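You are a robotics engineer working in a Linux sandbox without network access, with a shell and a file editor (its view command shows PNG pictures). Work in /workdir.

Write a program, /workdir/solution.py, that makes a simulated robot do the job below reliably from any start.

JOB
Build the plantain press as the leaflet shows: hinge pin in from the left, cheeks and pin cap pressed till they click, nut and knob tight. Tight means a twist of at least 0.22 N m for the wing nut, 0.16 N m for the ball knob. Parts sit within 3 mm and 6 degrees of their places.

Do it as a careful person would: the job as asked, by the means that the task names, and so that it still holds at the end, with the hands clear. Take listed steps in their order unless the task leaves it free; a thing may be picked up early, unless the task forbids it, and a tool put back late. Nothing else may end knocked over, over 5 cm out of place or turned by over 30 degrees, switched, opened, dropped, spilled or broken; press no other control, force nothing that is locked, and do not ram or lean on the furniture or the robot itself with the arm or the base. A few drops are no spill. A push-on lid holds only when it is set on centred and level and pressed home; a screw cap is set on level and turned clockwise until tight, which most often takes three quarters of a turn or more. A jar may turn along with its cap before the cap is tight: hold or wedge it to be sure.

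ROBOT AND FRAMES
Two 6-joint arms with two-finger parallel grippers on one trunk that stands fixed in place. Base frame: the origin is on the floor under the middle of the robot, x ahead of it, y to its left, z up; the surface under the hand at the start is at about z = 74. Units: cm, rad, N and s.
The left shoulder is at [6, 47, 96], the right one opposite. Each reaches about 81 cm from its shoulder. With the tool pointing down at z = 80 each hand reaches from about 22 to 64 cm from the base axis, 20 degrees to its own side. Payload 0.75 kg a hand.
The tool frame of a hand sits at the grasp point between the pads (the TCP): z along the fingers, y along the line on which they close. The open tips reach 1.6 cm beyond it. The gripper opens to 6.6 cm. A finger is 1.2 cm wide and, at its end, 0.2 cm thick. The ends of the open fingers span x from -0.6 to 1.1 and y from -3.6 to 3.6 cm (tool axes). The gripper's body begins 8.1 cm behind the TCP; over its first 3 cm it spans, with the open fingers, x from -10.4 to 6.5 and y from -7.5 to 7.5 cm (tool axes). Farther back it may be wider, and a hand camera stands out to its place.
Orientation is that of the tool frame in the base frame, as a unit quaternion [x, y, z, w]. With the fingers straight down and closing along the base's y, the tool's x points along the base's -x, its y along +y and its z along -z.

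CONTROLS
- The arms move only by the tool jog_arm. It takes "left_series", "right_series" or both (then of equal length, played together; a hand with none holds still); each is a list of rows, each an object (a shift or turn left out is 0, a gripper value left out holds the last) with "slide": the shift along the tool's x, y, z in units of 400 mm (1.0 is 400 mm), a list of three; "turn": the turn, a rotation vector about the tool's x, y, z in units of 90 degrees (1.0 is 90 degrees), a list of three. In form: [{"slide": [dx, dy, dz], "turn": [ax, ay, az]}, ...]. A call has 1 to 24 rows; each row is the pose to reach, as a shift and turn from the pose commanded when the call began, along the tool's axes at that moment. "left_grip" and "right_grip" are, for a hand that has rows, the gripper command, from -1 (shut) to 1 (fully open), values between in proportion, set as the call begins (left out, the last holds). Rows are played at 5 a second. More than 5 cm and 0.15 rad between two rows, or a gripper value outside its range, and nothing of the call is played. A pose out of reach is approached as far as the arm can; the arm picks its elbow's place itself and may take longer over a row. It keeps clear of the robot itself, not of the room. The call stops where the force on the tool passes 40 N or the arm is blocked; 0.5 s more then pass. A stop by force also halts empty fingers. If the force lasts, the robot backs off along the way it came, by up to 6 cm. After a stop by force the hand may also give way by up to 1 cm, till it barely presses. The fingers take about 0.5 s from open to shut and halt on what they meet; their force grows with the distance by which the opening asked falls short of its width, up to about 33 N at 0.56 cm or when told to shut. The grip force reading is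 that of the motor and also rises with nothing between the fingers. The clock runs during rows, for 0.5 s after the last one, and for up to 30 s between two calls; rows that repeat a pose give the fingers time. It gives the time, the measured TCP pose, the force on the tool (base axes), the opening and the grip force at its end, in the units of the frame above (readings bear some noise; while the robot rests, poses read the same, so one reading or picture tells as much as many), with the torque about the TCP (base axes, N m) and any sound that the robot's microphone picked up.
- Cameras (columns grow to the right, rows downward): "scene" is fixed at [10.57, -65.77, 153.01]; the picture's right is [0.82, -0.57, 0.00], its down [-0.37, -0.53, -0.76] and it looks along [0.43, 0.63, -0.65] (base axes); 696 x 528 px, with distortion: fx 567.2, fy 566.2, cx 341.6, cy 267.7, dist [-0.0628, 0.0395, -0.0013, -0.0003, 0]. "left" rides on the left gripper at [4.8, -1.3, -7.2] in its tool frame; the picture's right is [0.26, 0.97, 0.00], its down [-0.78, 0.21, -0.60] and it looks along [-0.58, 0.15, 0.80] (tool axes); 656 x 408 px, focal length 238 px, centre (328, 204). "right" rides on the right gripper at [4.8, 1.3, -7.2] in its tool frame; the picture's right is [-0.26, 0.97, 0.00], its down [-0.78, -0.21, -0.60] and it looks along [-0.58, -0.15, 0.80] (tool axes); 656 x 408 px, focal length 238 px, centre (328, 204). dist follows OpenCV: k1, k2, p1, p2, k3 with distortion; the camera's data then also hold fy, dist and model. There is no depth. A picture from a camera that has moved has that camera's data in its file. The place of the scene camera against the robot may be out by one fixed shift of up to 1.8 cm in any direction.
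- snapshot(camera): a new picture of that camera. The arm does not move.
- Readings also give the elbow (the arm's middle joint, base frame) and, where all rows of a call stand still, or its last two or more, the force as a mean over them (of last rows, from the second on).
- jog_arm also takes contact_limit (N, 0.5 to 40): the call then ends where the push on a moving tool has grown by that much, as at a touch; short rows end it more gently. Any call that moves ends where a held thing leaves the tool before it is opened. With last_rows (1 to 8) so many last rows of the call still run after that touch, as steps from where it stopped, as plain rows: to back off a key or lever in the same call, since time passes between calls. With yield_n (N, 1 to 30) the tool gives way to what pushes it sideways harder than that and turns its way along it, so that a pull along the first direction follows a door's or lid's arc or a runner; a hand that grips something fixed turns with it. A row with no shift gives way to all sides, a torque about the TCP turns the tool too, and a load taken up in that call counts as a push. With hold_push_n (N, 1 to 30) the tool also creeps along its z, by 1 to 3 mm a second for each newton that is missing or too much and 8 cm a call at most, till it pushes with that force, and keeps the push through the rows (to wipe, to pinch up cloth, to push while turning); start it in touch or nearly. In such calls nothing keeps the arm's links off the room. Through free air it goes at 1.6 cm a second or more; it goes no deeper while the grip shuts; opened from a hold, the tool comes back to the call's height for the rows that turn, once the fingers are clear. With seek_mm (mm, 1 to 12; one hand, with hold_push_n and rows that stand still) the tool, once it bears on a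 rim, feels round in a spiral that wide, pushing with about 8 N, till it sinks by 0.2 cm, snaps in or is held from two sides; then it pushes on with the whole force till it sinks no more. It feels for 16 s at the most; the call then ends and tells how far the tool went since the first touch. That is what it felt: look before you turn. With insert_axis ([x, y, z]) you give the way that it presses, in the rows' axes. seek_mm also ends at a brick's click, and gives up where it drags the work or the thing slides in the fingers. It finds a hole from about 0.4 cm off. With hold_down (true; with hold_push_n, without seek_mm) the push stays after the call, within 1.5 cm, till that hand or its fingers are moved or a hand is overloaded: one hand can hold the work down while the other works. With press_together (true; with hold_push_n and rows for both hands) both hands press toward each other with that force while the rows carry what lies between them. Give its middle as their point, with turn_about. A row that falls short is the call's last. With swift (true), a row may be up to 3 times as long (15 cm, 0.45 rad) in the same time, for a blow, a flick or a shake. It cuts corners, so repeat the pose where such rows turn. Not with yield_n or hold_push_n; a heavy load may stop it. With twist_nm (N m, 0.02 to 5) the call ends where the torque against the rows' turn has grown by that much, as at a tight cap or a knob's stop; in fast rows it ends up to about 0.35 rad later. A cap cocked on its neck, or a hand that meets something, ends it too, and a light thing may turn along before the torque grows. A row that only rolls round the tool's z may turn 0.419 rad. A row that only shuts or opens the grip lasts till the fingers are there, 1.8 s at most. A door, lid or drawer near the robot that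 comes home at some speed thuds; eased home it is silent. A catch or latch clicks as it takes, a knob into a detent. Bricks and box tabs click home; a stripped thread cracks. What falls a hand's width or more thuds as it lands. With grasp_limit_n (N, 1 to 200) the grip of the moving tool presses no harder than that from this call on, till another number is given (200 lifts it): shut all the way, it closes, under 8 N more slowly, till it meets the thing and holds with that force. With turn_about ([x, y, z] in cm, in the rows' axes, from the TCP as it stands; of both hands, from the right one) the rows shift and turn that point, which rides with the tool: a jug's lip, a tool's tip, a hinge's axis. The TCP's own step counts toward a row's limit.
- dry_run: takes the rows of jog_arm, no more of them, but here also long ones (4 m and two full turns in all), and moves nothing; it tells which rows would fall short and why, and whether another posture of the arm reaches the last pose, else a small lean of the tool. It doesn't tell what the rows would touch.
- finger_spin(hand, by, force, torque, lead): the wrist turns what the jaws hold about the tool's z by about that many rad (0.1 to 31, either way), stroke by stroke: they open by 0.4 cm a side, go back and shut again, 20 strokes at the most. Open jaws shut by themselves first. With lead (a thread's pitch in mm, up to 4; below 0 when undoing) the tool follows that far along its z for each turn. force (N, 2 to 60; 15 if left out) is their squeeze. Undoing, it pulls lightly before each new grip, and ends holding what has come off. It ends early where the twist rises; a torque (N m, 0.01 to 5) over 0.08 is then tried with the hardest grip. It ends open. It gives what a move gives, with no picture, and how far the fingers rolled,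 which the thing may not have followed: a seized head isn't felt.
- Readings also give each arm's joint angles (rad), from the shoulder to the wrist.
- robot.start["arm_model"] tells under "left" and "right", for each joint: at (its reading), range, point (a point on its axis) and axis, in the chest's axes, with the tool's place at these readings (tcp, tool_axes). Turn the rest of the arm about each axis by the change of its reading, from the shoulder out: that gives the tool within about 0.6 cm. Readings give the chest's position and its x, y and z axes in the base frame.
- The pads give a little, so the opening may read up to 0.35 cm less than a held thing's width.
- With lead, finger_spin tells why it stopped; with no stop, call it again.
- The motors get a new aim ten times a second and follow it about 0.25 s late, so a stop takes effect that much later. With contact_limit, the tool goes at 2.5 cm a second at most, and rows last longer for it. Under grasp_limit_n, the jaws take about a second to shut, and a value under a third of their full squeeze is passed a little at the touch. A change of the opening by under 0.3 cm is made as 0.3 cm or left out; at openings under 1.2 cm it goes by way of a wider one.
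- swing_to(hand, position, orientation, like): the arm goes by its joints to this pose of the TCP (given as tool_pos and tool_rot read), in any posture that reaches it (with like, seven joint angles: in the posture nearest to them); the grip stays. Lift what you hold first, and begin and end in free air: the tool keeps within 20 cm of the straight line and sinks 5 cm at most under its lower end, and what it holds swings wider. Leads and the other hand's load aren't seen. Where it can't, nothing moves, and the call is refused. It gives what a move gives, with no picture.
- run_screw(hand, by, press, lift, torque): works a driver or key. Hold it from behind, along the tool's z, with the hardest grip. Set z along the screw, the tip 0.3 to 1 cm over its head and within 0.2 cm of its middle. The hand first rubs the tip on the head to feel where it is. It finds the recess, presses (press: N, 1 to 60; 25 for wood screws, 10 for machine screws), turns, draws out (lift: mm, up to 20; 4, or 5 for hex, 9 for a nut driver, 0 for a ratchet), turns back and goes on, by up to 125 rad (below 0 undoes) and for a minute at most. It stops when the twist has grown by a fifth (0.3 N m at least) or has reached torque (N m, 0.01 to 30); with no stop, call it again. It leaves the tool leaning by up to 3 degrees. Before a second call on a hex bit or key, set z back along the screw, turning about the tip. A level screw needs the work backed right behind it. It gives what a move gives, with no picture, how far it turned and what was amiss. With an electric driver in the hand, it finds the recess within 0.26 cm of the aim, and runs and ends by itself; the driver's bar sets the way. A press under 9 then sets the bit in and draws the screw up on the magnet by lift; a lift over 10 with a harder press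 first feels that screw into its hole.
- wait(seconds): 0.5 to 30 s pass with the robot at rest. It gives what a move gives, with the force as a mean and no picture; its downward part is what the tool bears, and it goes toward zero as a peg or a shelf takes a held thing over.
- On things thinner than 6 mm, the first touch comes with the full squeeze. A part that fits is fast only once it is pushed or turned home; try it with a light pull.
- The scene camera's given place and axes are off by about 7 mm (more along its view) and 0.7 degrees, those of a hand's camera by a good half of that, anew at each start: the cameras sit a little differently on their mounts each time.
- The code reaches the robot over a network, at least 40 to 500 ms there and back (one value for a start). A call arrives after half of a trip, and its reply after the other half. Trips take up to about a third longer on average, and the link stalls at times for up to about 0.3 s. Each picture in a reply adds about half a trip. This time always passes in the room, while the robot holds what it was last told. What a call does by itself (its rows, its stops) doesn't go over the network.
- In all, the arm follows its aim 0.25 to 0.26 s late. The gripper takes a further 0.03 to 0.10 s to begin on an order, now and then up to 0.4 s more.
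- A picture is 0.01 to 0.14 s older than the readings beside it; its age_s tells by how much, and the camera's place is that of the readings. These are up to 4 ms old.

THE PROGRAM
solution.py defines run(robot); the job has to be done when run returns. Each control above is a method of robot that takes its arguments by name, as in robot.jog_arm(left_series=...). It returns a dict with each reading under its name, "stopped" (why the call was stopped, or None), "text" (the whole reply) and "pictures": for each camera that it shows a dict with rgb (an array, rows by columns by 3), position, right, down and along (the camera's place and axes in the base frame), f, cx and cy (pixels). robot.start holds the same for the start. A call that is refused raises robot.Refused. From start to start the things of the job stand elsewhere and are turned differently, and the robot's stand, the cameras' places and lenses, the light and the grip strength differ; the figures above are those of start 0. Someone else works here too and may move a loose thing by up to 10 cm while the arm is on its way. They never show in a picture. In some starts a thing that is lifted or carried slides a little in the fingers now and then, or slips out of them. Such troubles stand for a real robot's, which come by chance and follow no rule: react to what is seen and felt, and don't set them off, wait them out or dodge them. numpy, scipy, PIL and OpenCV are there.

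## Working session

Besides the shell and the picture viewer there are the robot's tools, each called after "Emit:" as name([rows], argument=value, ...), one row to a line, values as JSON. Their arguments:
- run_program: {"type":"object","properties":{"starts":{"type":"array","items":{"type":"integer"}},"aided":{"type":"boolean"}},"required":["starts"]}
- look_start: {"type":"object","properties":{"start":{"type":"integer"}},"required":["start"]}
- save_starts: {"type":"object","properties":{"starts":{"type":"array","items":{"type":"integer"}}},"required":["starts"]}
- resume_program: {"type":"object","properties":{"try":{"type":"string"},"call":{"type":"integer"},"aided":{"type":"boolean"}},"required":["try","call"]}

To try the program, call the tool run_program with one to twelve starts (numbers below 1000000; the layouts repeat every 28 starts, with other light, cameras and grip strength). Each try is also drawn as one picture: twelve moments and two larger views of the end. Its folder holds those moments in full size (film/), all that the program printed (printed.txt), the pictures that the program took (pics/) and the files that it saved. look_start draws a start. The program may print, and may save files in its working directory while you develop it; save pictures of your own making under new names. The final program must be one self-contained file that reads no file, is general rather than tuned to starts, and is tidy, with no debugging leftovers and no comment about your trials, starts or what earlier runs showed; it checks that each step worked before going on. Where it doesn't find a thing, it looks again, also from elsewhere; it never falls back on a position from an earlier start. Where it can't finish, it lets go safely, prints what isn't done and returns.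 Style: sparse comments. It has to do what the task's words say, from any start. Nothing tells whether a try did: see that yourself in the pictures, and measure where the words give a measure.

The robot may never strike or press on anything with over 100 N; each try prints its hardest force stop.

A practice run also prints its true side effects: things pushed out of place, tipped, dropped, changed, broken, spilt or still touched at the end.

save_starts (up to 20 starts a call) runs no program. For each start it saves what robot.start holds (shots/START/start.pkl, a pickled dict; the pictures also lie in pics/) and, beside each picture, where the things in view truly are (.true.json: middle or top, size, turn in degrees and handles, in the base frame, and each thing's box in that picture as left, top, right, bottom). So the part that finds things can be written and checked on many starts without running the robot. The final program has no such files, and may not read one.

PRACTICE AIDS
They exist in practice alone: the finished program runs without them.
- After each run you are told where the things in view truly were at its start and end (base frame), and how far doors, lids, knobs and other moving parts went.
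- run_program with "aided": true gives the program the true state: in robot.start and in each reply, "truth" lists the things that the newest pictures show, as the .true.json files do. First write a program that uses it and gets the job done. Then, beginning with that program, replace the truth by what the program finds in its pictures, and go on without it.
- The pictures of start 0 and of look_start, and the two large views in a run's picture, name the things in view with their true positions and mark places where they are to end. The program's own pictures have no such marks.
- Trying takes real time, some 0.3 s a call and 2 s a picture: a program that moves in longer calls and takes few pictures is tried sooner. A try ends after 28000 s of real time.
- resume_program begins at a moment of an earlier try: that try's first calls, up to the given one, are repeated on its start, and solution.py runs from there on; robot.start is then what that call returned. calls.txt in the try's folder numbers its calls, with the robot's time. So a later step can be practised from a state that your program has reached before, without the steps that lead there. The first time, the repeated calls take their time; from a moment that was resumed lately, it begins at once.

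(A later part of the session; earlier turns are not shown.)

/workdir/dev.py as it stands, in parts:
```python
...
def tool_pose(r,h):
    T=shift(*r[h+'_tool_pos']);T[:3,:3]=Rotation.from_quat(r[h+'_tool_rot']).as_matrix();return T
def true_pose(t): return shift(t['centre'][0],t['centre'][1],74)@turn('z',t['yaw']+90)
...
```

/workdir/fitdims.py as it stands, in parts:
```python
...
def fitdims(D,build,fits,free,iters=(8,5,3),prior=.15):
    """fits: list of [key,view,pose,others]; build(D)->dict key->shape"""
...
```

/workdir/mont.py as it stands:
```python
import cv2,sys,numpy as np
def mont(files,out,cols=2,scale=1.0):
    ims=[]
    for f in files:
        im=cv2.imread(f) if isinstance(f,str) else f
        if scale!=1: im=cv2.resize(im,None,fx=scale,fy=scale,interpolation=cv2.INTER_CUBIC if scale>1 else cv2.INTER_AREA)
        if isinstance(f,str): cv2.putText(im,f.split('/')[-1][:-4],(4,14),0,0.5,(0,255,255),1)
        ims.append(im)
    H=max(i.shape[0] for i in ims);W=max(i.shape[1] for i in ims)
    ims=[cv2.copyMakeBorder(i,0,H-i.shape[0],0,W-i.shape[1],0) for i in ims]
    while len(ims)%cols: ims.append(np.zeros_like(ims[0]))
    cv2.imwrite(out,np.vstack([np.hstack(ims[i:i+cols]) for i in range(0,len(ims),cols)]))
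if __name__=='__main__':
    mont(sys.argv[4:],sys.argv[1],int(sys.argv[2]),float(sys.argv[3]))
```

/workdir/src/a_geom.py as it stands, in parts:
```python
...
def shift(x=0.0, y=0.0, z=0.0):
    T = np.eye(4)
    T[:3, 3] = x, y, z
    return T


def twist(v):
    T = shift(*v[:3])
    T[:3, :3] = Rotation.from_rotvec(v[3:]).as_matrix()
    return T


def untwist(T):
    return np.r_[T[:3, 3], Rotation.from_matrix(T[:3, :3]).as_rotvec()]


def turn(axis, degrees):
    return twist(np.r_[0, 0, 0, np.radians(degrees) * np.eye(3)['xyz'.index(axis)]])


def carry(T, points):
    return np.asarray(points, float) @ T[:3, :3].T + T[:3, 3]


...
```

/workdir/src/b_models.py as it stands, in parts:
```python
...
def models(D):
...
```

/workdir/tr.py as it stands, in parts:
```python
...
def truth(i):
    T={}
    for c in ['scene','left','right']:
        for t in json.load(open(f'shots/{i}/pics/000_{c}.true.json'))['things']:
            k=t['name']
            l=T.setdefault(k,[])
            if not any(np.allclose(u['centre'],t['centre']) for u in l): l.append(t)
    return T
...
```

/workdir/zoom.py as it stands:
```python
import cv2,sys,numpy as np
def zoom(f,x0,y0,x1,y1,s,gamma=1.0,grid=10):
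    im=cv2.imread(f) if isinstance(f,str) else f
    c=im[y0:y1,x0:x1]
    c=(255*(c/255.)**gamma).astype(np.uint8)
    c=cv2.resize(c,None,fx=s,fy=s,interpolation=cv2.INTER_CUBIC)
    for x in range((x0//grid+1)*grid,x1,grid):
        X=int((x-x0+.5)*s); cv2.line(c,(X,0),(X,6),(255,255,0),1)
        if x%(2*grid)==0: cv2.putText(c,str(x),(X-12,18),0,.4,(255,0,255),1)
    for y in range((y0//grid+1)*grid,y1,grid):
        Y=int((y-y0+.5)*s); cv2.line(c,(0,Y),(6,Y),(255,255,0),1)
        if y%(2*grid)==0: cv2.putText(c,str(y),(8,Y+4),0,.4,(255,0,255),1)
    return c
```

View /workdir/v/a.png

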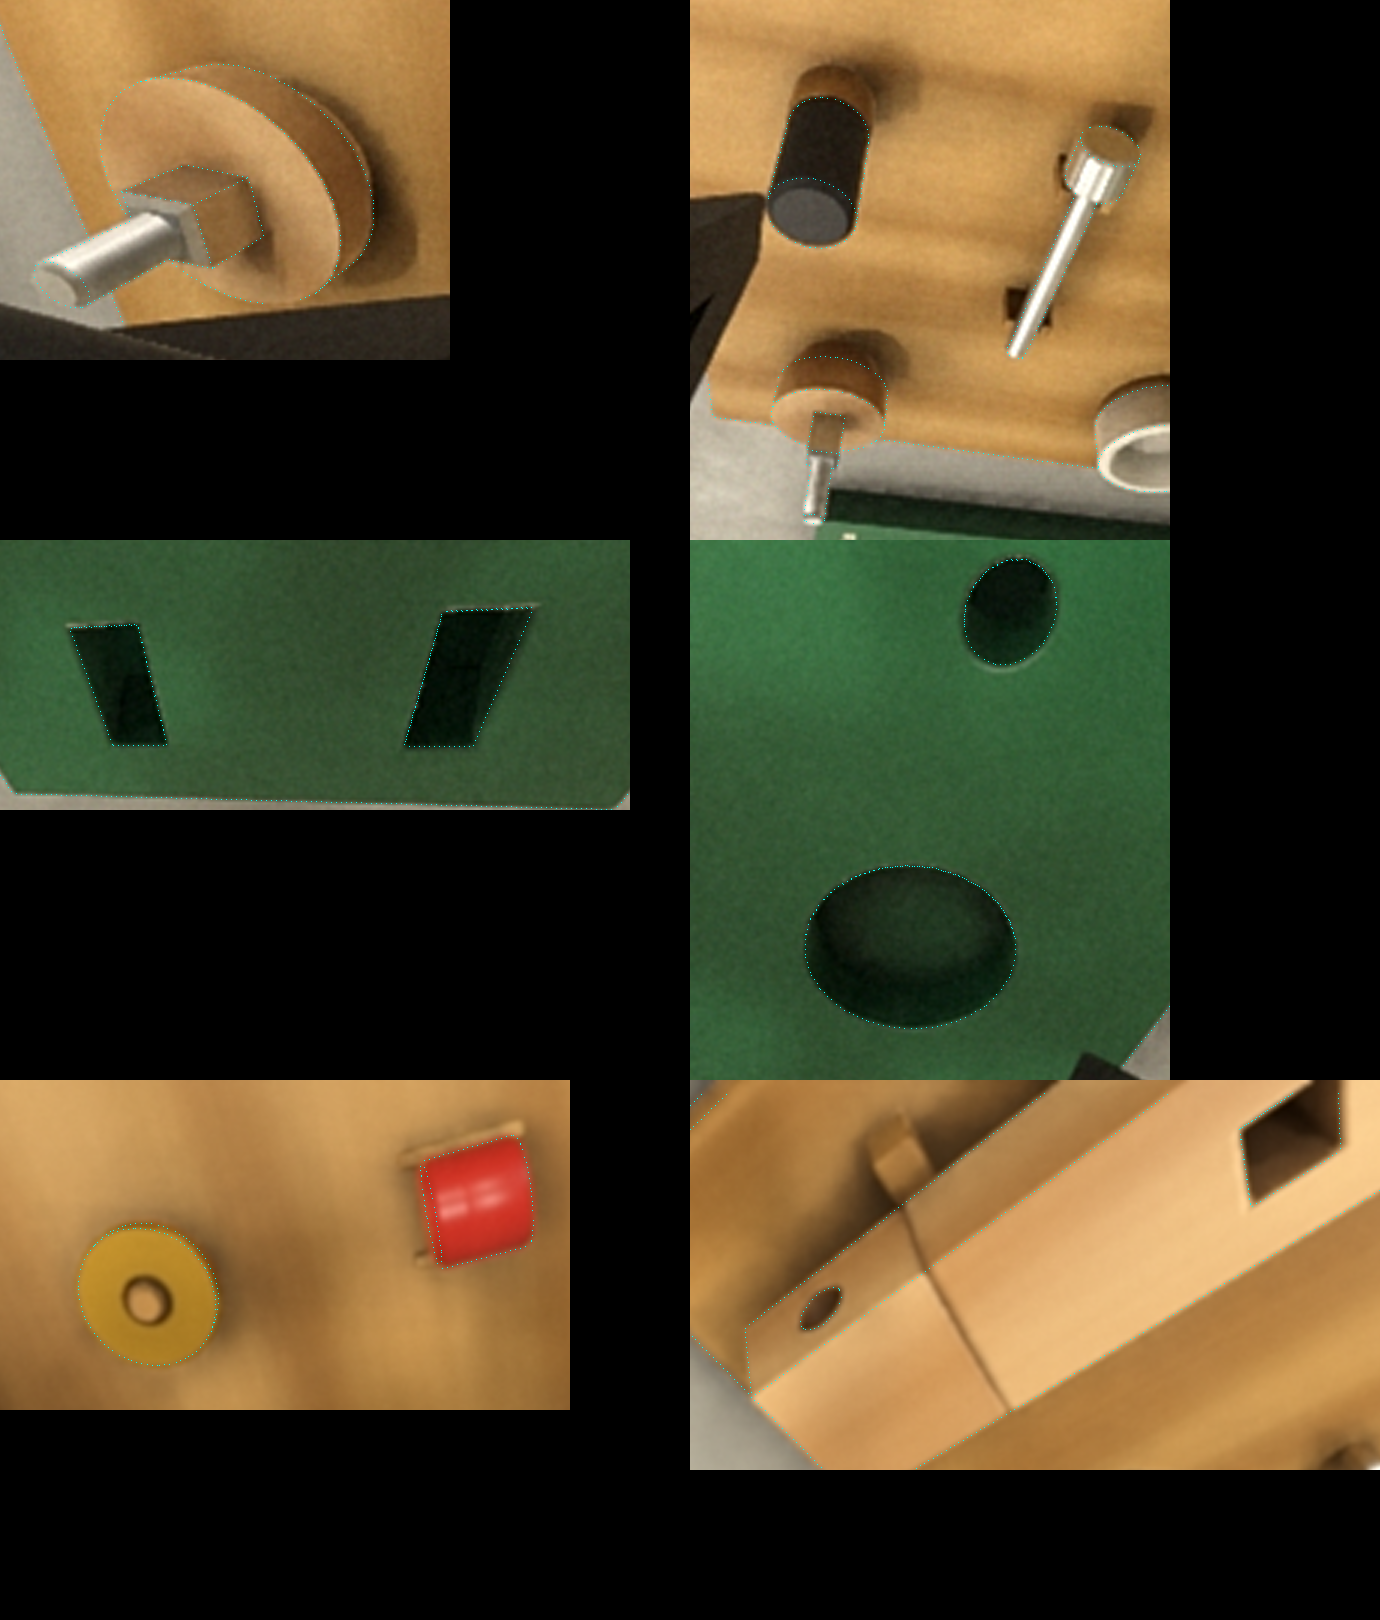

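```bash
cd /workdir
python3 - <<'E'
import json,numpy as np,cv2
def ray(i,u,v):
    d=json.load(open(f'shots/{i}/pics/000_scene.json'))
    K=np.array([[d['f'],0,d['cx']],[0,d['fy'],d['cy']],[0,0,1]]);x=cv2.undistortPoints(np.array([[[u,v]]],float),K,np.array(d['dist']))[0,0]
    return np.array(d['position']),x[0]*np.array(d['right'])+x[1]*np.array(d['down'])+d['along']
for n,i,u,v in [('trunk',0,62,205),('trunk',0,245,527),('trunk',2,52,155),('trunk',2,38,527),('tab edge',2,57,250),('tab edge',2,54,520),('trunk',4,117,280),('trunk',4,134,520),('tab',4,127,280),('tab',4,142,520),('far corner',0,305,124),('far corner',2,372,125),('far corner',3,348,88),('right corner',1,665,425),('near left',3,88,193)]:
    p,d=ray(i,u,v);print(n,i,[(z,(p+d*(z-p[2])/d[2])[:2].round(1)) for z in (74,80,83)])
E
python3 - <<'E'
import tr
for i in range(28):
    T=tr.truth(i)
    if 'press leaflet' in T: t=T['press leaflet'][0];print(i,t['centre'],t['yaw'],end='; ')
E
```

```text
trunk 0 [(74, array([19.8, 70.9])), (80, array([19.1, 60.6])), (83, array([18.7, 55.4]))]
trunk 0 [(74, array([ 20.2, -28. ])), (80, array([ 19.4, -30.9])), (83, array([ 19.1, -32.3]))]
trunk 2 [(74, array([16.3, 87.7])), (80, array([17.8, 72.3])), (83, array([18.6, 64.7]))]
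trunk 2 [(74, array([ 15.8, -19.9])), (80, array([ 17.3, -24.9])), (83, array([ 18.1, -27.5]))]
tab edge 2 [(74, array([17.7, 41.1])), (80, array([19.1, 30.3])), (83, array([19.8, 24.8]))]
tab edge 2 [(74, array([ 17.4, -19.5])), (80, array([ 18.8, -24.6])), (83, array([ 19.5, -27.1]))]
trunk 4 [(74, array([16.8, 21.3])), (80, array([18.2, 15.3])), (83, array([18.9, 12.3]))]
trunk 4 [(74, array([ 17.2, -24.4])), (80, array([ 18.6, -27. ])), (83, array([ 19.3, -28.3]))]
tab 4 [(74, array([18.5, 20.8])), (80, array([19.8, 14.8])), (83, array([20.5, 11.9]))]
tab 4 [(74, array([ 18.2, -24.7])), (80, array([ 19.5, -27.3])), (83, array([ 20.2, -28.6]))]
far corner 0 [(74, array([93.6, 73.9])), (80, array([87.3, 63.3])), (83, array([84.1, 58. ]))]
far corner 2 [(74, array([95.1, 79.5])), (80, array([89.1, 65. ])), (83, array([86.1, 57.7]))]
far corner 3 [(74, array([93.8, 74.6])), (80, array([89.8, 68. ])), (83, array([87.7, 64.7]))]
right corner 1 [(74, array([ 90.6, -57.1])), (80, array([ 86.9, -57.3])), (83, array([ 85. , -57.3]))]
near left 3 [(74, array([15.3, 72.9])), (80, array([15. , 66.4])), (83, array([14.9, 63.1]))]
22 [81.0, -21.8, 87.3] -88.0; 
```

```bash
cd /workdir; cat > solution.py <<'E'
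import numpy as np, time, pickle
from scipy.spatial.transform import Rotation as Rot
def run(robot):
    r=robot.start
    log=[]
    def pose(r,h): return np.array(r[h+'_tool_pos']),Rot.from_quat(r[h+'_tool_rot'])
    def jog(h,steps,tag,**kw):
        nonlocal r
        rows=[{'slide':list(np.array(s[:3])/40),'turn':list(np.array(s[3:])/(np.pi/2))} for s in steps]
        r=robot.jog_arm(**{h+'_series':rows},**kw)
        log.append((tag,h,np.array(steps),{k:v for k,v in r.items() if k not in('truth','pictures')}))
    def go(h,p,R,tag='go',**kw):
        p0,R0=pose(r,h)
        d=R0.inv().apply(np.array(p)-p0); w=(R0.inv()*R).as_rotvec()
        n=int(max(1,np.ceil(np.linalg.norm(d)/2.5),np.ceil(np.linalg.norm(w)/0.12)))
        n=min(n,21)
        jog(h,[np.r_[d,w]*min(1,(i+1)/n) for i in range(n+2)],tag,**kw)
    D=Rot.from_quat([0,1,0,0])
    def O(yaw,tilt): return Rot.from_euler('z',yaw,degrees=True)*Rot.from_euler('y',-tilt,degrees=True)*D
    h='left'
    go(h,[33,12,82],O(0,0),left_grip=-1)
    for ax,st in ((0,.2),(1,.2),(2,.2),(3,.012),(4,.012),(5,.012)):
        for s in [1]*5+[-1]*9+[1]*4:
            jog(h,[np.eye(6)[ax]*s*st]*2,'step%d'%ax)
    for k in range(3):
        r=robot.wait(seconds=2);log.append(('wait',h,np.zeros((1,6)),r))
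    go(h,[33,12,78],O(0,0))
    jog(h,[np.r_[0,0,z,0,0,0] for z in np.linspace(.2,4,20)],'contact',contact_limit=5);print(r['text'])
    jog(h,[np.zeros(6)]*3,'still')
    jog(h,[np.r_[0,0,-1,0,0,0]]*3,'up1')
    jog(h,[np.zeros(6)]*12,'push10',hold_push_n=10);print(r['text'])
    jog(h,[np.zeros(6)]*3,'still')
    jog(h,[np.zeros(6)]*12,'push28',hold_push_n=28)
    jog(h,[np.zeros(6)]*3,'still')
    for k in range(7): jog(h,[np.r_[0,0,.3,0,0,0]]*2,'down.3')
    print(r['text'])
    for k in range(6): jog(h,[np.r_[0,0,-.5,0,0,0]]*2,'up.5')
    pickle.dump((robot.start['arm_model'],{k:v for k,v in robot.start.items() if k!='pictures'},log),open('log.pkl','wb'))
E
```

```text
(no output)
```

Emit:
run_program(starts=[0])

```text
start 0: the program ran to its end; ended at 174 s after 133 calls; force stops 1, the hardest at 40 N; side effects: none; picture: runs/007_start0/film.png
truly, at the start (base frame, cm): press base middle [58.1, 11.1, 75.2], turned -87.0 degrees; lever stop middle [44.3, 41.8, 77.7], turned -89.0 degrees; cup mould middle [60.1, 30.2, 76.6], turned -89.0 degrees; punch middle [45.6, 29.9, 78.8], turned -89.0 degrees; press lever middle [48.5, -17.2, 78.1], turned -92.0 degrees; hinge pin middle [51.8, 38.9, 76.8], turned 1.0 degrees; thick washer middle [41.1, -8.4, 76.3], turned -92.0 degrees; hinge cheek middle [59.8, 44.7, 79.4], turned -89.0 degrees; hinge cheek middle [59.9, 38.7, 79.4], turned -89.0 degrees; pin cap middle [41.3, -1.9, 76.2], turned -2.0 degrees; wing nut middle [49.3, -3.7, 76.3], turned -92.0 degrees; ball knob middle [56.7, -5.4, 77.7], turned -92.0 degrees; press board middle [52.5, 36.0, 75.4], turned -89.0 degrees; lever board middle [49.1, -9.7, 75.4], turned -92.0 degrees
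truly, at the end (base frame, cm): press base middle [58.1, 11.1, 75.2], turned -87.0 degrees; lever stop middle [44.3, 41.8, 77.7], turned -89.0 degrees; cup mould middle [60.1, 30.2, 76.6], turned -89.0 degrees; punch middle [45.6, 29.9, 78.8], turned -89.0 degrees; press lever middle [48.5, -17.2, 78.1], turned -92.0 degrees; hinge pin middle [51.8, 38.9, 76.8], turned 1.0 degrees; thick washer middle [41.1, -8.4, 76.3], turned -92.0 degrees; hinge cheek middle [59.8, 44.7, 79.4], turned -89.0 degrees; hinge cheek middle [59.9, 38.7, 79.4], turned -89.0 degrees; pin cap middle [41.3, -1.9, 76.2], turned -2.0 degrees; wing nut middle [49.3, -3.7, 76.3], turned -92.0 degrees; ball knob middle [56.7, -5.4, 77.7], turned -92.0 degrees; lever board middle [49.1, -9.7, 75.4], turned -92.0 degrees; press board middle [52.5, 36.0, 75.4], turned -89.0 degrees
t_tool_rot: [0.001, 1.0, -0.002, 0.003]
left_ft_force: [0.9, -1.8, 0.8]
left_moment: [-0.04, -0.05, 0.03]
left_width: 0.0
left_grip_force: 25.8
left_joint angles: [0.915, 0.642, 0.0, 1.693, -0.003, 0.799, 0.913]
left_elbow: [19.92, 28.99, 116.5]
right_tool_pos: [27.79, -7.88, 104.25]
right_tool_rot: [-0.003, 1.0, -0.01, -0.003]
right_ft_force: [-0.4, 1.1, -0.1]
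right_moment: [-0.03, 0.01, 0.01]
right_width: 6.6
right_grip_force: 0.2
right_joint angles: [1.065, 0.326, 0.0, 1.187, -0.002, 1.649, 1.058]
right_elbow: [13.39, -33.7, 122.49]
left joints allow a turn about the tool's z of: [3.84, -2.094]
chest position: [0.0, -0.01, 96.02]
chest axes: [[1.0, 0.0, 0.0], [0.0, 1.0, 0.0], [0.0, 0.0, 1.0]]
stopped in row 16 (left hand): the force on the tool changed by as much as was asked; the commanded pose now lies on the row's line, as far along as the tool got
clock: 152.3
left_tool_pos: [33.29, 11.7, 75.74]
left_tool_rot: [0.001, 1.0, -0.006, 0.005]
left_ft_force: [-1.9, 1.7, 9.8]
left_mean force: [-1.7, 1.73, 8.95]
left_moment: [0.06, 0.09, 0.01]
left_width: 0.0
left_grip_force: 26.2
left_joint angles: [0.913, 0.641, 0.0, 1.696, 0.0, 0.791, 0.911]
left_elbow: [19.9, 28.99, 116.5]
right_tool_pos: [27.79, -7.88, 104.25]
right_tool_rot: [-0.003, 1.0, -0.01, -0.003]
right_ft_force: [-0.8, 0.1, 0.0]
right_mean force: [-0.02, 0.04, 0.05]
right_moment: [0.01, -0.01, 0.03]
right_width: 6.6
right_grip_force: 0.2
right_joint angles: [1.065, 0.326, 0.0, 1.187, -0.002, 1.649, 1.058]
right_elbow: [13.39, -33.7, 122.49]
left joints allow a turn about the tool's z of: [3.84, -2.094]
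chest position: [-0.01, -0.01, 96.02]
chest axes: [[1.0, 0.0, 0.0002], [0.0, 1.0, 0.0], [-0.0002, 0.0, 1.0]]
clock: 167.0
left_tool_pos: [33.39, 11.25, 75.73]
left_tool_rot: [0.003, 1.0, -0.013, 0.01]
left_ft_force: [-6.8, 7.5, 20.8]
left_moment: [0.14, 0.28, -0.05]
left_width: 0.07
left_grip_force: 2.0
left_joint angles: [0.916, 0.642, 0.0, 1.693, 0.002, 0.775, 0.909]
left_elbow: [19.8, 28.99, 116.48]
right_tool_pos: [27.79, -7.88, 104.25]
right_tool_rot: [-0.003, 1.0, -0.01, -0.003]
right_ft_force: [0.6, 0.9, 0.8]
right_moment: [-0.01, 0.01, 0.02]
right_width: 6.6
right_grip_force: 0.1
right_joint angles: [1.065, 0.326, 0.0, 1.187, -0.002, 1.649, 1.058]
right_elbow: [13.39, -33.7, 122.49]
left joints allow a turn about the tool's z of: [3.84, -2.094]
chest position: [-0.03, -0.01, 96.02]
chest axes: [[1.0, 0.0, 0.0003], [0.0, 1.0, 0.0], [-0.0003, 0.0, 1.0]]
stops so far: 1, the hardest at 40 N
```

```bash
cd /workdir; python3 - <<'E'
import pickle,numpy as np
from scipy.spatial.transform import Rotation as Rot
np.set_printoptions(precision=2,suppress=True,linewidth=200)
m,s,log=pickle.load(open('runs/007_start0/log.pkl','rb'))
p=np.array(s['left_tool_pos']);R=Rot.from_quat(s['left_tool_rot']);last=None;line=[]
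for tag,h,st,r in log:
    p=p+R.apply(st[-1,:3]);R=R*Rot.from_rotvec(st[-1,3:])
    mp=np.array(r['left_tool_pos']);mR=Rot.from_quat(r['left_tool_rot'])
    if tag in('step0','step1','step2'): 
        if tag!=last: print(tag)
        print('  ',p-[33,12,82],mp-[33,12,82],r['left_mean force'] if 'left_mean force' in r else '')
    elif tag.startswith('step'):
        if tag!=last: print('\n',tag,end=' ')
        a=int(tag[-1])-3;D=Rot.from_quat([0,1,0,0]).inv()
        print('%.1f/%.1f'%(np.degrees((D*R).as_rotvec()[a]),np.degrees((D*mR).as_rotvec()[a])),end=' ')
    else: print(tag,r['clock'],p,mp,r['left_ft_force'],r['stopped'])
    last=tag
E
```

```text
go 3.1 [33. 12. 82.] [33.06 12.55 82.08] [-2.4, 5.4, 0.8] None
step0
   [-0.2  0.   0. ] [0.08 0.47 0.09] 
   [-0.4  0.   0. ] [-0.1   0.28  0.08] 
   [-0.6  0.   0. ] [-0.17  0.17  0.08] 
   [-0.8  0.   0. ] [-0.29  0.17 -0.04] 
   [-1.  0.  0.] [-0.52  0.1  -0.07] 
   [-0.8  0.   0. ] [-0.53  0.1  -0.07] 
   [-0.6  0.   0. ] [-0.56  0.14 -0.07] 
   [-0.4  0.   0. ] [-0.54  0.12 -0.06] 
   [-0.2  0.   0. ] [-0.45  0.13 -0.02] 
   [0. 0. 0.] [-0.21  0.06  0.14] 
   [0.2 0.  0. ] [-0.01  0.1   0.11] 
   [0.4 0.  0. ] [0.19 0.05 0.17] 
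   [0.6 0.  0. ] [0.35 0.03 0.15] 
   [0.8 0.  0. ] [0.56 0.09 0.14] 
   [0.6 0.  0. ] [0.58 0.09 0.14] 
   [0.4 0.  0. ] [0.6  0.07 0.14] 
   [0.2 0.  0. ] [0.61 0.07 0.04] 
   [0. 0. 0.] [ 0.48  0.19 -0.08] 
step1
   [0.  0.2 0. ] [ 0.38  0.33 -0.23] 
   [0.  0.4 0. ] [ 0.3   0.44 -0.32] 
   [0.  0.6 0. ] [ 0.13  0.64 -0.52] 
   [0.  0.8 0. ] [ 0.06  0.75 -0.46] 
   [0. 1. 0.] [ 0.03  0.83 -0.53] 
   [0.  0.8 0. ] [ 0.03  0.84 -0.52] 
   [0.  0.6 0. ] [ 0.    0.88 -0.5 ] 
   [0.  0.4 0. ] [ 0.05  0.79 -0.39] 
   [0.  0.2 0. ] [ 0.16  0.63 -0.22] 
   [0. 0. 0.] [ 0.24  0.53 -0.09] 
   [ 0.  -0.2  0. ] [0.29 0.2  0.12] 
   [ 0.  -0.4  0. ] [0.34 0.01 0.11] 
   [ 0.  -0.6  0. ] [ 0.28 -0.23  0.14] 
   [ 0.  -0.8  0. ] [ 0.31 -0.35  0.09] 
   [ 0.  -0.6  0. ] [ 0.32 -0.37  0.09] 
   [ 0.  -0.4  0. ] [ 0.33 -0.39  0.09] 
   [ 0.  -0.2  0. ] [ 0.23 -0.26 -0.11] 
   [0. 0. 0.] [ 0.15 -0.14 -0.26] 
step2
   [ 0.   0.  -0.2] [ 0.16 -0.14 -0.3 ] 
   [ 0.   0.  -0.4] [ 0.2  -0.19 -0.31] 
   [ 0.   0.  -0.6] [ 0.25 -0.26 -0.3 ] 
   [ 0.   0.  -0.8] [ 0.33 -0.34 -0.33] 
   [ 0.  0. -1.] [ 0.25 -0.25 -0.58] 
   [ 0.   0.  -0.8] [ 0.16 -0.17 -0.58] 
   [ 0.   0.  -0.6] [ 0.14 -0.09 -0.61] 
   [ 0.   0.  -0.4] [ 0.08  0.02 -0.59] 
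   [ 0.   0.  -0.2] [ 0.03  0.09 -0.6 ] 
   [0. 0. 0.] [-0.06  0.22 -0.6 ] 
   [0.  0.  0.2] [-0.09  0.26 -0.57] 
   [0.  0.  0.4] [-0.1   0.28 -0.41] 
   [0.  0.  0.6] [-0.07  0.28 -0.22] 
   [0.  0.  0.8] [-0.11  0.35  0.03] 
   [0.  0.  0.6] [-0.06  0.28  0.06] 
   [0.  0.  0.4] [-0.01  0.17  0.07] 
   [0.  0.  0.2] [0.06 0.11 0.08] 
   [0. 0. 0.] [0.13 0.02 0.07] 

 step3 0.7/0.5 1.4/0.9 2.1/1.5 2.8/2.1 3.4/2.5 2.8/1.8 2.1/1.1 1.4/0.7 0.7/0.2 -0.0/-0.1 -0.7/-0.8 -1.4/-1.5 -2.1/-2.4 -2.8/-3.0 -2.1/-2.6 -1.4/-1.9 -0.7/-1.4 0.0/-0.8 
 step4 0.7/0.8 1.4/1.3 2.1/2.1 2.8/2.5 3.4/3.1 2.8/2.5 2.1/1.7 1.4/1.4 0.7/0.7 -0.0/0.1 -0.7/-0.5 -1.4/-1.3 -2.1/-1.9 -2.8/-2.7 -2.1/-2.3 -1.4/-1.1 -0.7/-0.7 0.0/-0.3 
 step5 0.7/0.9 1.4/1.4 2.1/1.9 2.8/2.7 3.4/3.3 2.8/3.2 2.1/2.7 1.4/1.9 0.7/1.5 -0.0/0.6 -0.7/-0.2 -1.4/-0.7 -2.1/-1.7 -2.8/-2.2 -2.1/-2.2 -1.4/-1.4 -0.7/-1.1 0.0/-0.2 wait 134.9 [33. 12. 82.] [33.05 12.1  81.92] [-1.2, 0.8, -0.3] None
wait 137.7 [33. 12. 82.] [33.07 12.09 81.93] [-0.8, 1.2, -0.1] None
wait 140.5 [33. 12. 82.] [33.08 12.09 81.94] [0.2, 1.0, -0.3] None
go 142.2 [32.92 11.89 78.06] [33.32 11.69 78.55] [0.2, -0.6, 1.9] None
contact 146.2 [32.92 11.86 74.06] [33.23 11.77 75.75] [0.9, -1.8, 0.8] stopped in row 16 (left hand): the force on the tool changed by as much as was asked; the commanded pose now lies on the row's line, as far along as the tool got
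still 147.6 [32.92 11.86 74.06] [33.2  11.79 75.75] [2.8, -5.0, 0.2] None
up1 149.1 [32.92 11.87 75.06] [33.08 11.98 76.13] [3.7, -4.6, -2.5] None
push10 152.3 [32.92 11.87 75.06] [33.29 11.7  75.74] [-1.9, 1.7, 9.8] None
still 153.8 [32.92 11.87 75.06] [33.29 11.7  75.74] [-1.1, 1.4, 8.6] None
push28 157.0 [32.92 11.87 75.06] [33.3  11.68 75.74] [-7.8, 9.6, 27.3] None
still 158.4 [32.92 11.87 75.06] [33.3  11.68 75.74] [-6.8, 9.3, 26.9] None
down.3 159.6 [32.92 11.87 74.76] [33.3  11.68 75.74] [-11.2, 13.0, 29.2] None
down.3 161.1 [32.92 11.87 74.46] [33.28 11.38 75.77] [1.1, -1.8, -0.1] stopped in row 2 (left hand): the force on the tool passed its limit at 40 N (the readings are from after the stop); the commanded pose is now the measured one
down.3 162.2 [32.92 11.86 74.16] [33.3  11.36 75.77] [0.2, -1.8, 1.4] None
down.3 163.4 [32.92 11.86 73.86] [33.37 11.3  75.74] [-2.8, 1.8, 3.6] None
down.3 164.6 [32.92 11.86 73.56] [33.38 11.28 75.73] [-4.1, 4.1, 9.7] None
down.3 165.8 [32.92 11.86 73.26] [33.38 11.26 75.73] [-7.0, 6.5, 16.2] None
down.3 167.0 [32.92 11.86 72.96] [33.39 11.25 75.73] [-6.8, 7.5, 20.8] None
up.5 168.2 [32.92 11.86 73.46] [33.38 11.26 75.73] [-5.1, 3.4, 13.6] None
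up.5 169.4 [32.92 11.86 73.96] [33.38 11.29 75.73] [-0.9, 0.8, 5.2] None
up.5 170.6 [32.92 11.87 74.46] [33.32 11.46 75.76] [1.5, -1.2, -0.3] None
up.5 171.8 [32.92 11.87 74.96] [33.15 11.69 75.73] [2.6, -4.1, -3.0] None
up.5 173.0 [32.92 11.87 75.46] [33.12 11.76 76.15] [3.8, -3.6, -3.4] None
up.5 174.2 [32.92 11.87 75.96] [33.12 11.78 76.61] [2.4, -2.8, -2.9] None
```

```bash
cd /workdir; cat > kin.py <<'E'
exec(open('dev.py').read())
class Kin:
    def __init__(s,m,chest):
        k=[0,1,3,4,5,6];s.at=np.array(m['at'])[k];s.pt=np.array(m['point'])[k]+chest;s.ax=np.array(m['axis'])[k];s.ax/=norm(s.ax,axis=1)[:,None]
        s.T=shift(*(np.array(m['tcp'])+chest));s.T[:3,:3]=np.array(m['tool_axes']).T;s.T=twist(untwist(s.T))
    def fk(s,q):
        T=np.eye(4);A=[];P=[]
        for a,p,d in zip(s.ax,s.pt,q-s.at):
            A.append(T[:3,:3]@a);P.append(carry(T,p));T=T@shift(*p)@twist(np.r_[0,0,0,a*d])@shift(*-p)
        T=T@s.T;A=np.array(A)
        return T,np.c_[np.cross(A,T[:3,3]-P),A].T
    def ik(s,G,q):
        for i in range(6):
            T,J=s.fk(q);q=q+np.linalg.solve(J,np.r_[G[:3,3]-T[:3,3],untwist(G@inv(T))[3:]])
        return q
E
cat > t4.py <<'E'
exec(open('kin.py').read())
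import cv2
m,s,log=pickle.load(open('runs/007_start0/log.pkl','rb'))
K=Kin(m['left'],np.array(s['chest position']));A=tool_pose(s,'left');rows=[]
for tag,h,st,r in log:
    A=A@twist(st[-1]);q=np.array(r['left_joint angles'])[[0,1,3,4,5,6]]
    M=tool_pose(r,'left');qm=K.ik(M,q);qa=K.ik(A,q);T,J=K.fk(qm)
    tau=J.T@np.r_[np.array(r['left_ft_force'])/100,r['left_moment']]
    if tag=='contact':break
    rows.append(np.r_[qa,qm,q,tau])
R=np.array(rows);print(abs(R[:,6:12]-R[:,12:18]).mean(0))
img=np.full((900,1300,3),255,np.uint8)
for j in range(6):
    c=R[:,j].mean();y0=75+150*j
    for col,v in (((0,0,255),R[:,j]-c),((255,0,0),R[:,6+j]-c)):
        cv2.polylines(img,[np.c_[np.arange(len(v))*11,y0-v*2500].astype(np.int32)],False,col,1,cv2.LINE_AA)
    e=R[:,j]-R[:,6+j];print(j,np.percentile(e,[2,10,50,90,98])*1000,np.polyfit(e,R[:,18+j],1),np.corrcoef(e,R[:,18+j])[0,1])
cv2.imwrite('v/a.png',img)
E
python3 t4.py
```

```text
[0.001 0.001 0.001 0.001 0.001 0.001]
0 [-6.819 -5.292 -0.82   7.611  8.712] [-34.293   0.036] -0.579593152507209
1 [-19.604 -16.686  -4.153   5.155   7.724] [1.521 0.264] 0.021977055497736778
2 [-8.819 -6.404  2.419 12.639 14.688] [-170.042    0.653] -0.8912468347584431
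3 [ 4.245  5.516  8.765 10.801 14.623] [ 8.298 -0.065] 0.18028473036074413
4 [-10.123  -6.016  -2.902   0.798   2.537] [72.197  0.251] 0.28896405162315336
5 [-13.218  -8.518  -3.866   4.027   8.941] [-7.183 -0.018] -0.7449064928777563
```

View /workdir/v/a.png

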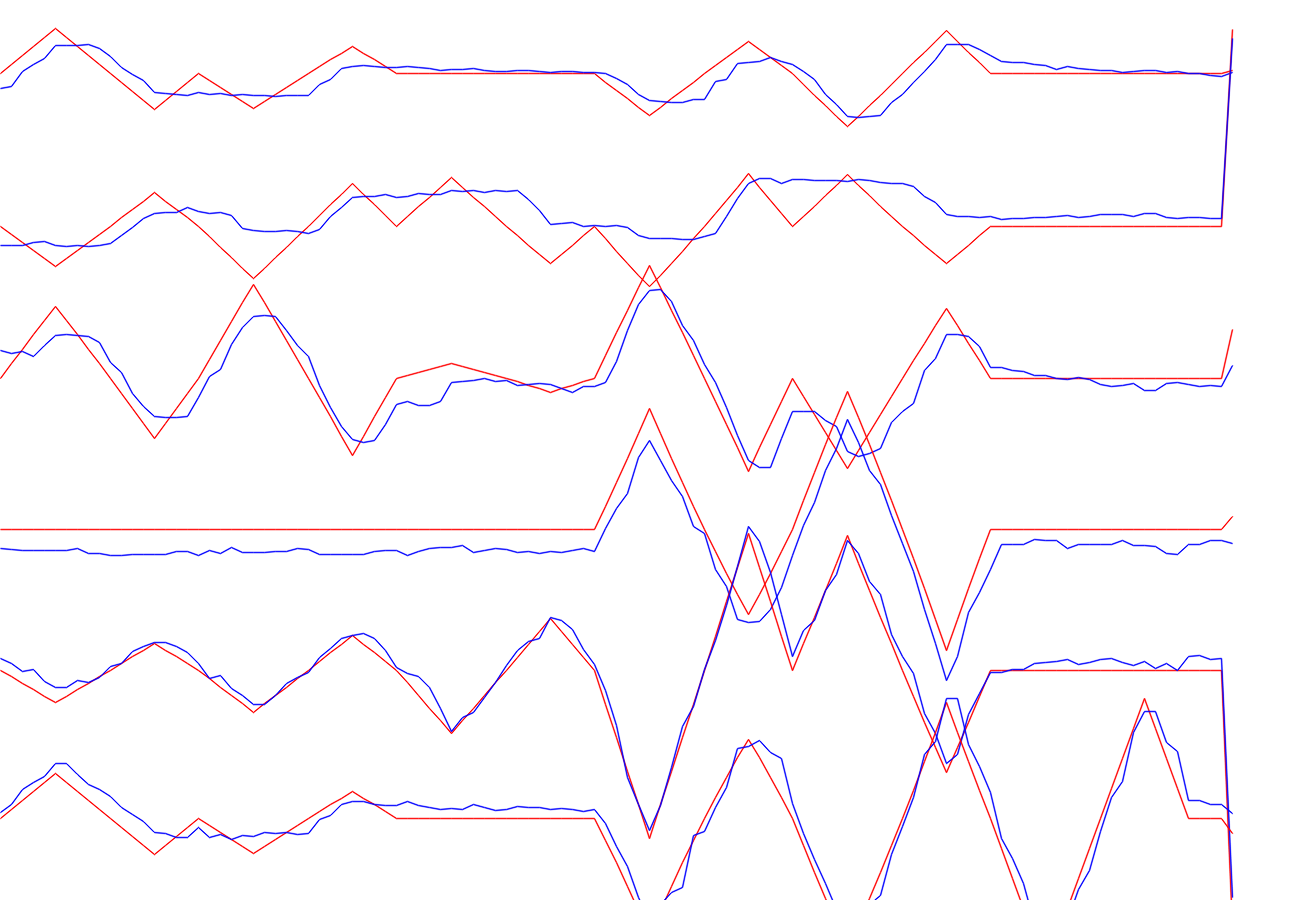

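```bash
cd /workdir; cat > t5.py <<'E'
exec(open('kin.py').read())
from scipy.optimize import least_squares
np.set_printoptions(precision=2)
fits=pickle.load(open('fits.pkl','rb'));D=pickle.load(open('D.pkl','rb'));models(D)
for i in (0,8,11,18,19):
    s=pickle.load(open(f'shots/{i}/start.pkl','rb'));log=pickle.load(open(f'runs/00{6 if i else 5}_start{i}/log.pkl','rb'))
    for h,b,sh in (('left','press board',PRESS),('right','lever board',LEVERB)):
        K=Kin(s['arm_model'][h],np.array(s['chest position']));L=[e for e in log if e[0]==h];obs=[]
        for bb,v,P,F,ii,hh,tool,En,k in fits:
            if (bb,ii,hh)!=(b,i,h): continue
            P2,sc,cov=v.fit(sh,P,F,[1,1,1,3,3,3],5)
            if np.sqrt(np.diag(cov))[:3].max()>.12 or sc<.6: continue
            import tr;W=true_pose(tr.truth(i)[b][0]);Mi=P@inv(W)@tool@En
            G=W@shift(0,0,.13)@inv(P2)@Mi
            obs.append((K.ik(tool,np.array(L[k][1][h+'_joint angles'])[[0,1,3,4,5,6]]),G))
        def res(x,mode):
            r=[]
            for q,G in obs:
                T=shift(*x[6:9])@K.fk(q+x[:6])[0];G=W@turn('z',x[9])@inv(W)@G
                r.append(np.r_[(G[:3,3]-T[:3,3])/.05,untwist(G@inv(T))[3:]/.003])
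            return np.r_[np.concatenate(r),x[:6]/.05,x[6:9]/mode,x[9]/.3]
        for mode in (.05,3):
            o=least_squares(res,np.zeros(10),args=(mode,));r=o.fun[:-10].reshape(-1,6)
            print(i,h,len(obs),mode,np.degrees(o.x[:6]),o.x[6:],'rms mm',r[:,:3].std(0)*.5,'deg',r[:,3:].std(0)*.17)
E
python3 t5.py; grep -A4 -m1 "^0\.[0-9]* *clock\|^[0-9]\.[0-9]\{6,\} " runs/004_start0/printed.txt | cut -c1-200
```

```text
0 left 12 0.05 [ 0.2  -0.77  1.33  0.19 -3.4  -2.05] [-0.48  0.12  0.04  0.16] rms mm [0.93 0.87 0.66] deg [0.12 0.15 0.07]
0 left 12 3 [ 0.21  0.13  0.24  0.19 -3.26 -2.18] [-0.9   0.21  0.28  0.  ] rms mm [0.28 0.38 0.43] deg [0.12 0.14 0.08]
0 right 10 0.05 [-0.27  0.17 -0.61  0.19  1.51  2.31] [ 0.11  0.09  0.03 -0.34] rms mm [0.61 0.71 0.47] deg [0.32 0.14 0.13]
0 right 10 3 [ 0.1   0.1  -0.42  0.2   1.44  2.33] [ 0.41 -0.15  0.06 -0.  ] rms mm [0.49 0.76 0.49] deg [0.33 0.14 0.14]
8 left 11 0.05 [ 0.15  0.59 -0.63 -0.77  1.06 -0.4 ] [ 0.04 -0.02  0.06 -0.29] rms mm [0.2  0.41 0.21] deg [0.09 0.12 0.08]
8 left 11 3 [-0.01  0.22  0.05 -0.78  0.78 -0.27] [ 0.28 -0.24  0.13 -0.  ] rms mm [0.27 0.24 0.2 ] deg [0.09 0.12 0.06]
8 right 11 0.05 [ 0.16 -1.09  1.38  1.95 -3.15 -1.69] [-0.39 -0.3  -0.15 -0.34] rms mm [1.15 0.91 0.75] deg [0.25 0.16 0.12]
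8 right 11 3 [-0.12  0.92 -1.17  1.98 -2.79 -2.29] [-1.15 -0.61  0.43  0.  ] rms mm [0.51 0.44 0.49] deg [0.16 0.18 0.09]
11 left 11 0.05 [-0.5   0.26 -0.5   0.93  1.01 -2.85] [ 0.05 -0.02  0.05 -0.19] rms mm [0.42 0.31 0.18] deg [0.14 0.13 0.09]
11 left 11 3 [-0.48 -0.19  0.48  0.94  0.52 -2.67] [ 0.37 -0.12  0.16 -0.01] rms mm [0.26 0.28 0.14] deg [0.14 0.14 0.07]
11 right 11 0.05 [-0.94 -0.62  0.87  3.27 -1.36  0.72] [-0.16 -0.13 -0.05 -0.23] rms mm [0.43 0.36 0.37] deg [0.19 0.12 0.07]
11 right 11 3 [-0.94  0.29 -0.16  3.29 -1.3   0.49] [-0.41 -0.35  0.29  0.01] rms mm [0.09 0.23 0.25] deg [0.16 0.13 0.07]
18 left 11 0.05 [-0.87 -0.4   0.46  2.68 -0.59 -1.08] [-0.01  0.    0.   -0.1 ] rms mm [0.26 0.25 0.18] deg [0.16 0.16 0.08]
18 left 11 3 [-1.   -0.09  0.11  2.68 -0.55 -1.12] [-0.19 -0.05  0.05 -0.01] rms mm [0.26 0.2  0.18] deg [0.16 0.16 0.08]
18 right 10 0.05 [-2.8   0.11 -0.79  6.66  1.99 -1.65] [ 0.04  0.02  0.01 -0.33] rms mm [0.38 0.38 0.42] deg [0.18 0.12 0.07]
18 right 10 3 [-2.03 -0.7   0.4   6.69  1.59 -1.29] [ 0.77 -0.29 -0.1   0.02] rms mm [0.31 0.37 0.34] deg [0.16 0.12 0.05]
19 left 11 0.05 [ 2.08  0.03  0.09 -5.03 -0.39  2.73] [-0.01 -0.02  0.03 -0.61] rms mm [0.22 0.31 0.15] deg [0.14 0.15 0.08]
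19 left 11 3 [ 1.35  0.34 -0.15 -5.05 -0.45  2.64] [-0.29 -0.52  0.13  0.01] rms mm [0.22 0.24 0.15] deg [0.14 0.15 0.09]
19 right 11 0.05 [ 0.81  0.19 -0.09 -2.11 -0.14 -0.44] [ 0.04  0.03  0.04 -0.08] rms mm [0.18 0.27 0.18] deg [0.15 0.08 0.11]
19 right 11 3 [ 0.9   0.07  0.23 -2.1  -0.3  -0.41] [ 0.17  0.04  0.11 -0.01] rms mm [0.24 0.27 0.17] deg [0.15 0.06 0.09]
0.843700647354126 taken
0.6433918476104736 clock: 24.9
left_tool_pos: [50.02, 36.05, 99.87]
left_tool_rot: [-0.002, 1.0, -0.008, 0.002]
left_ft_force: [4.8, -1.1, 0.4]
```

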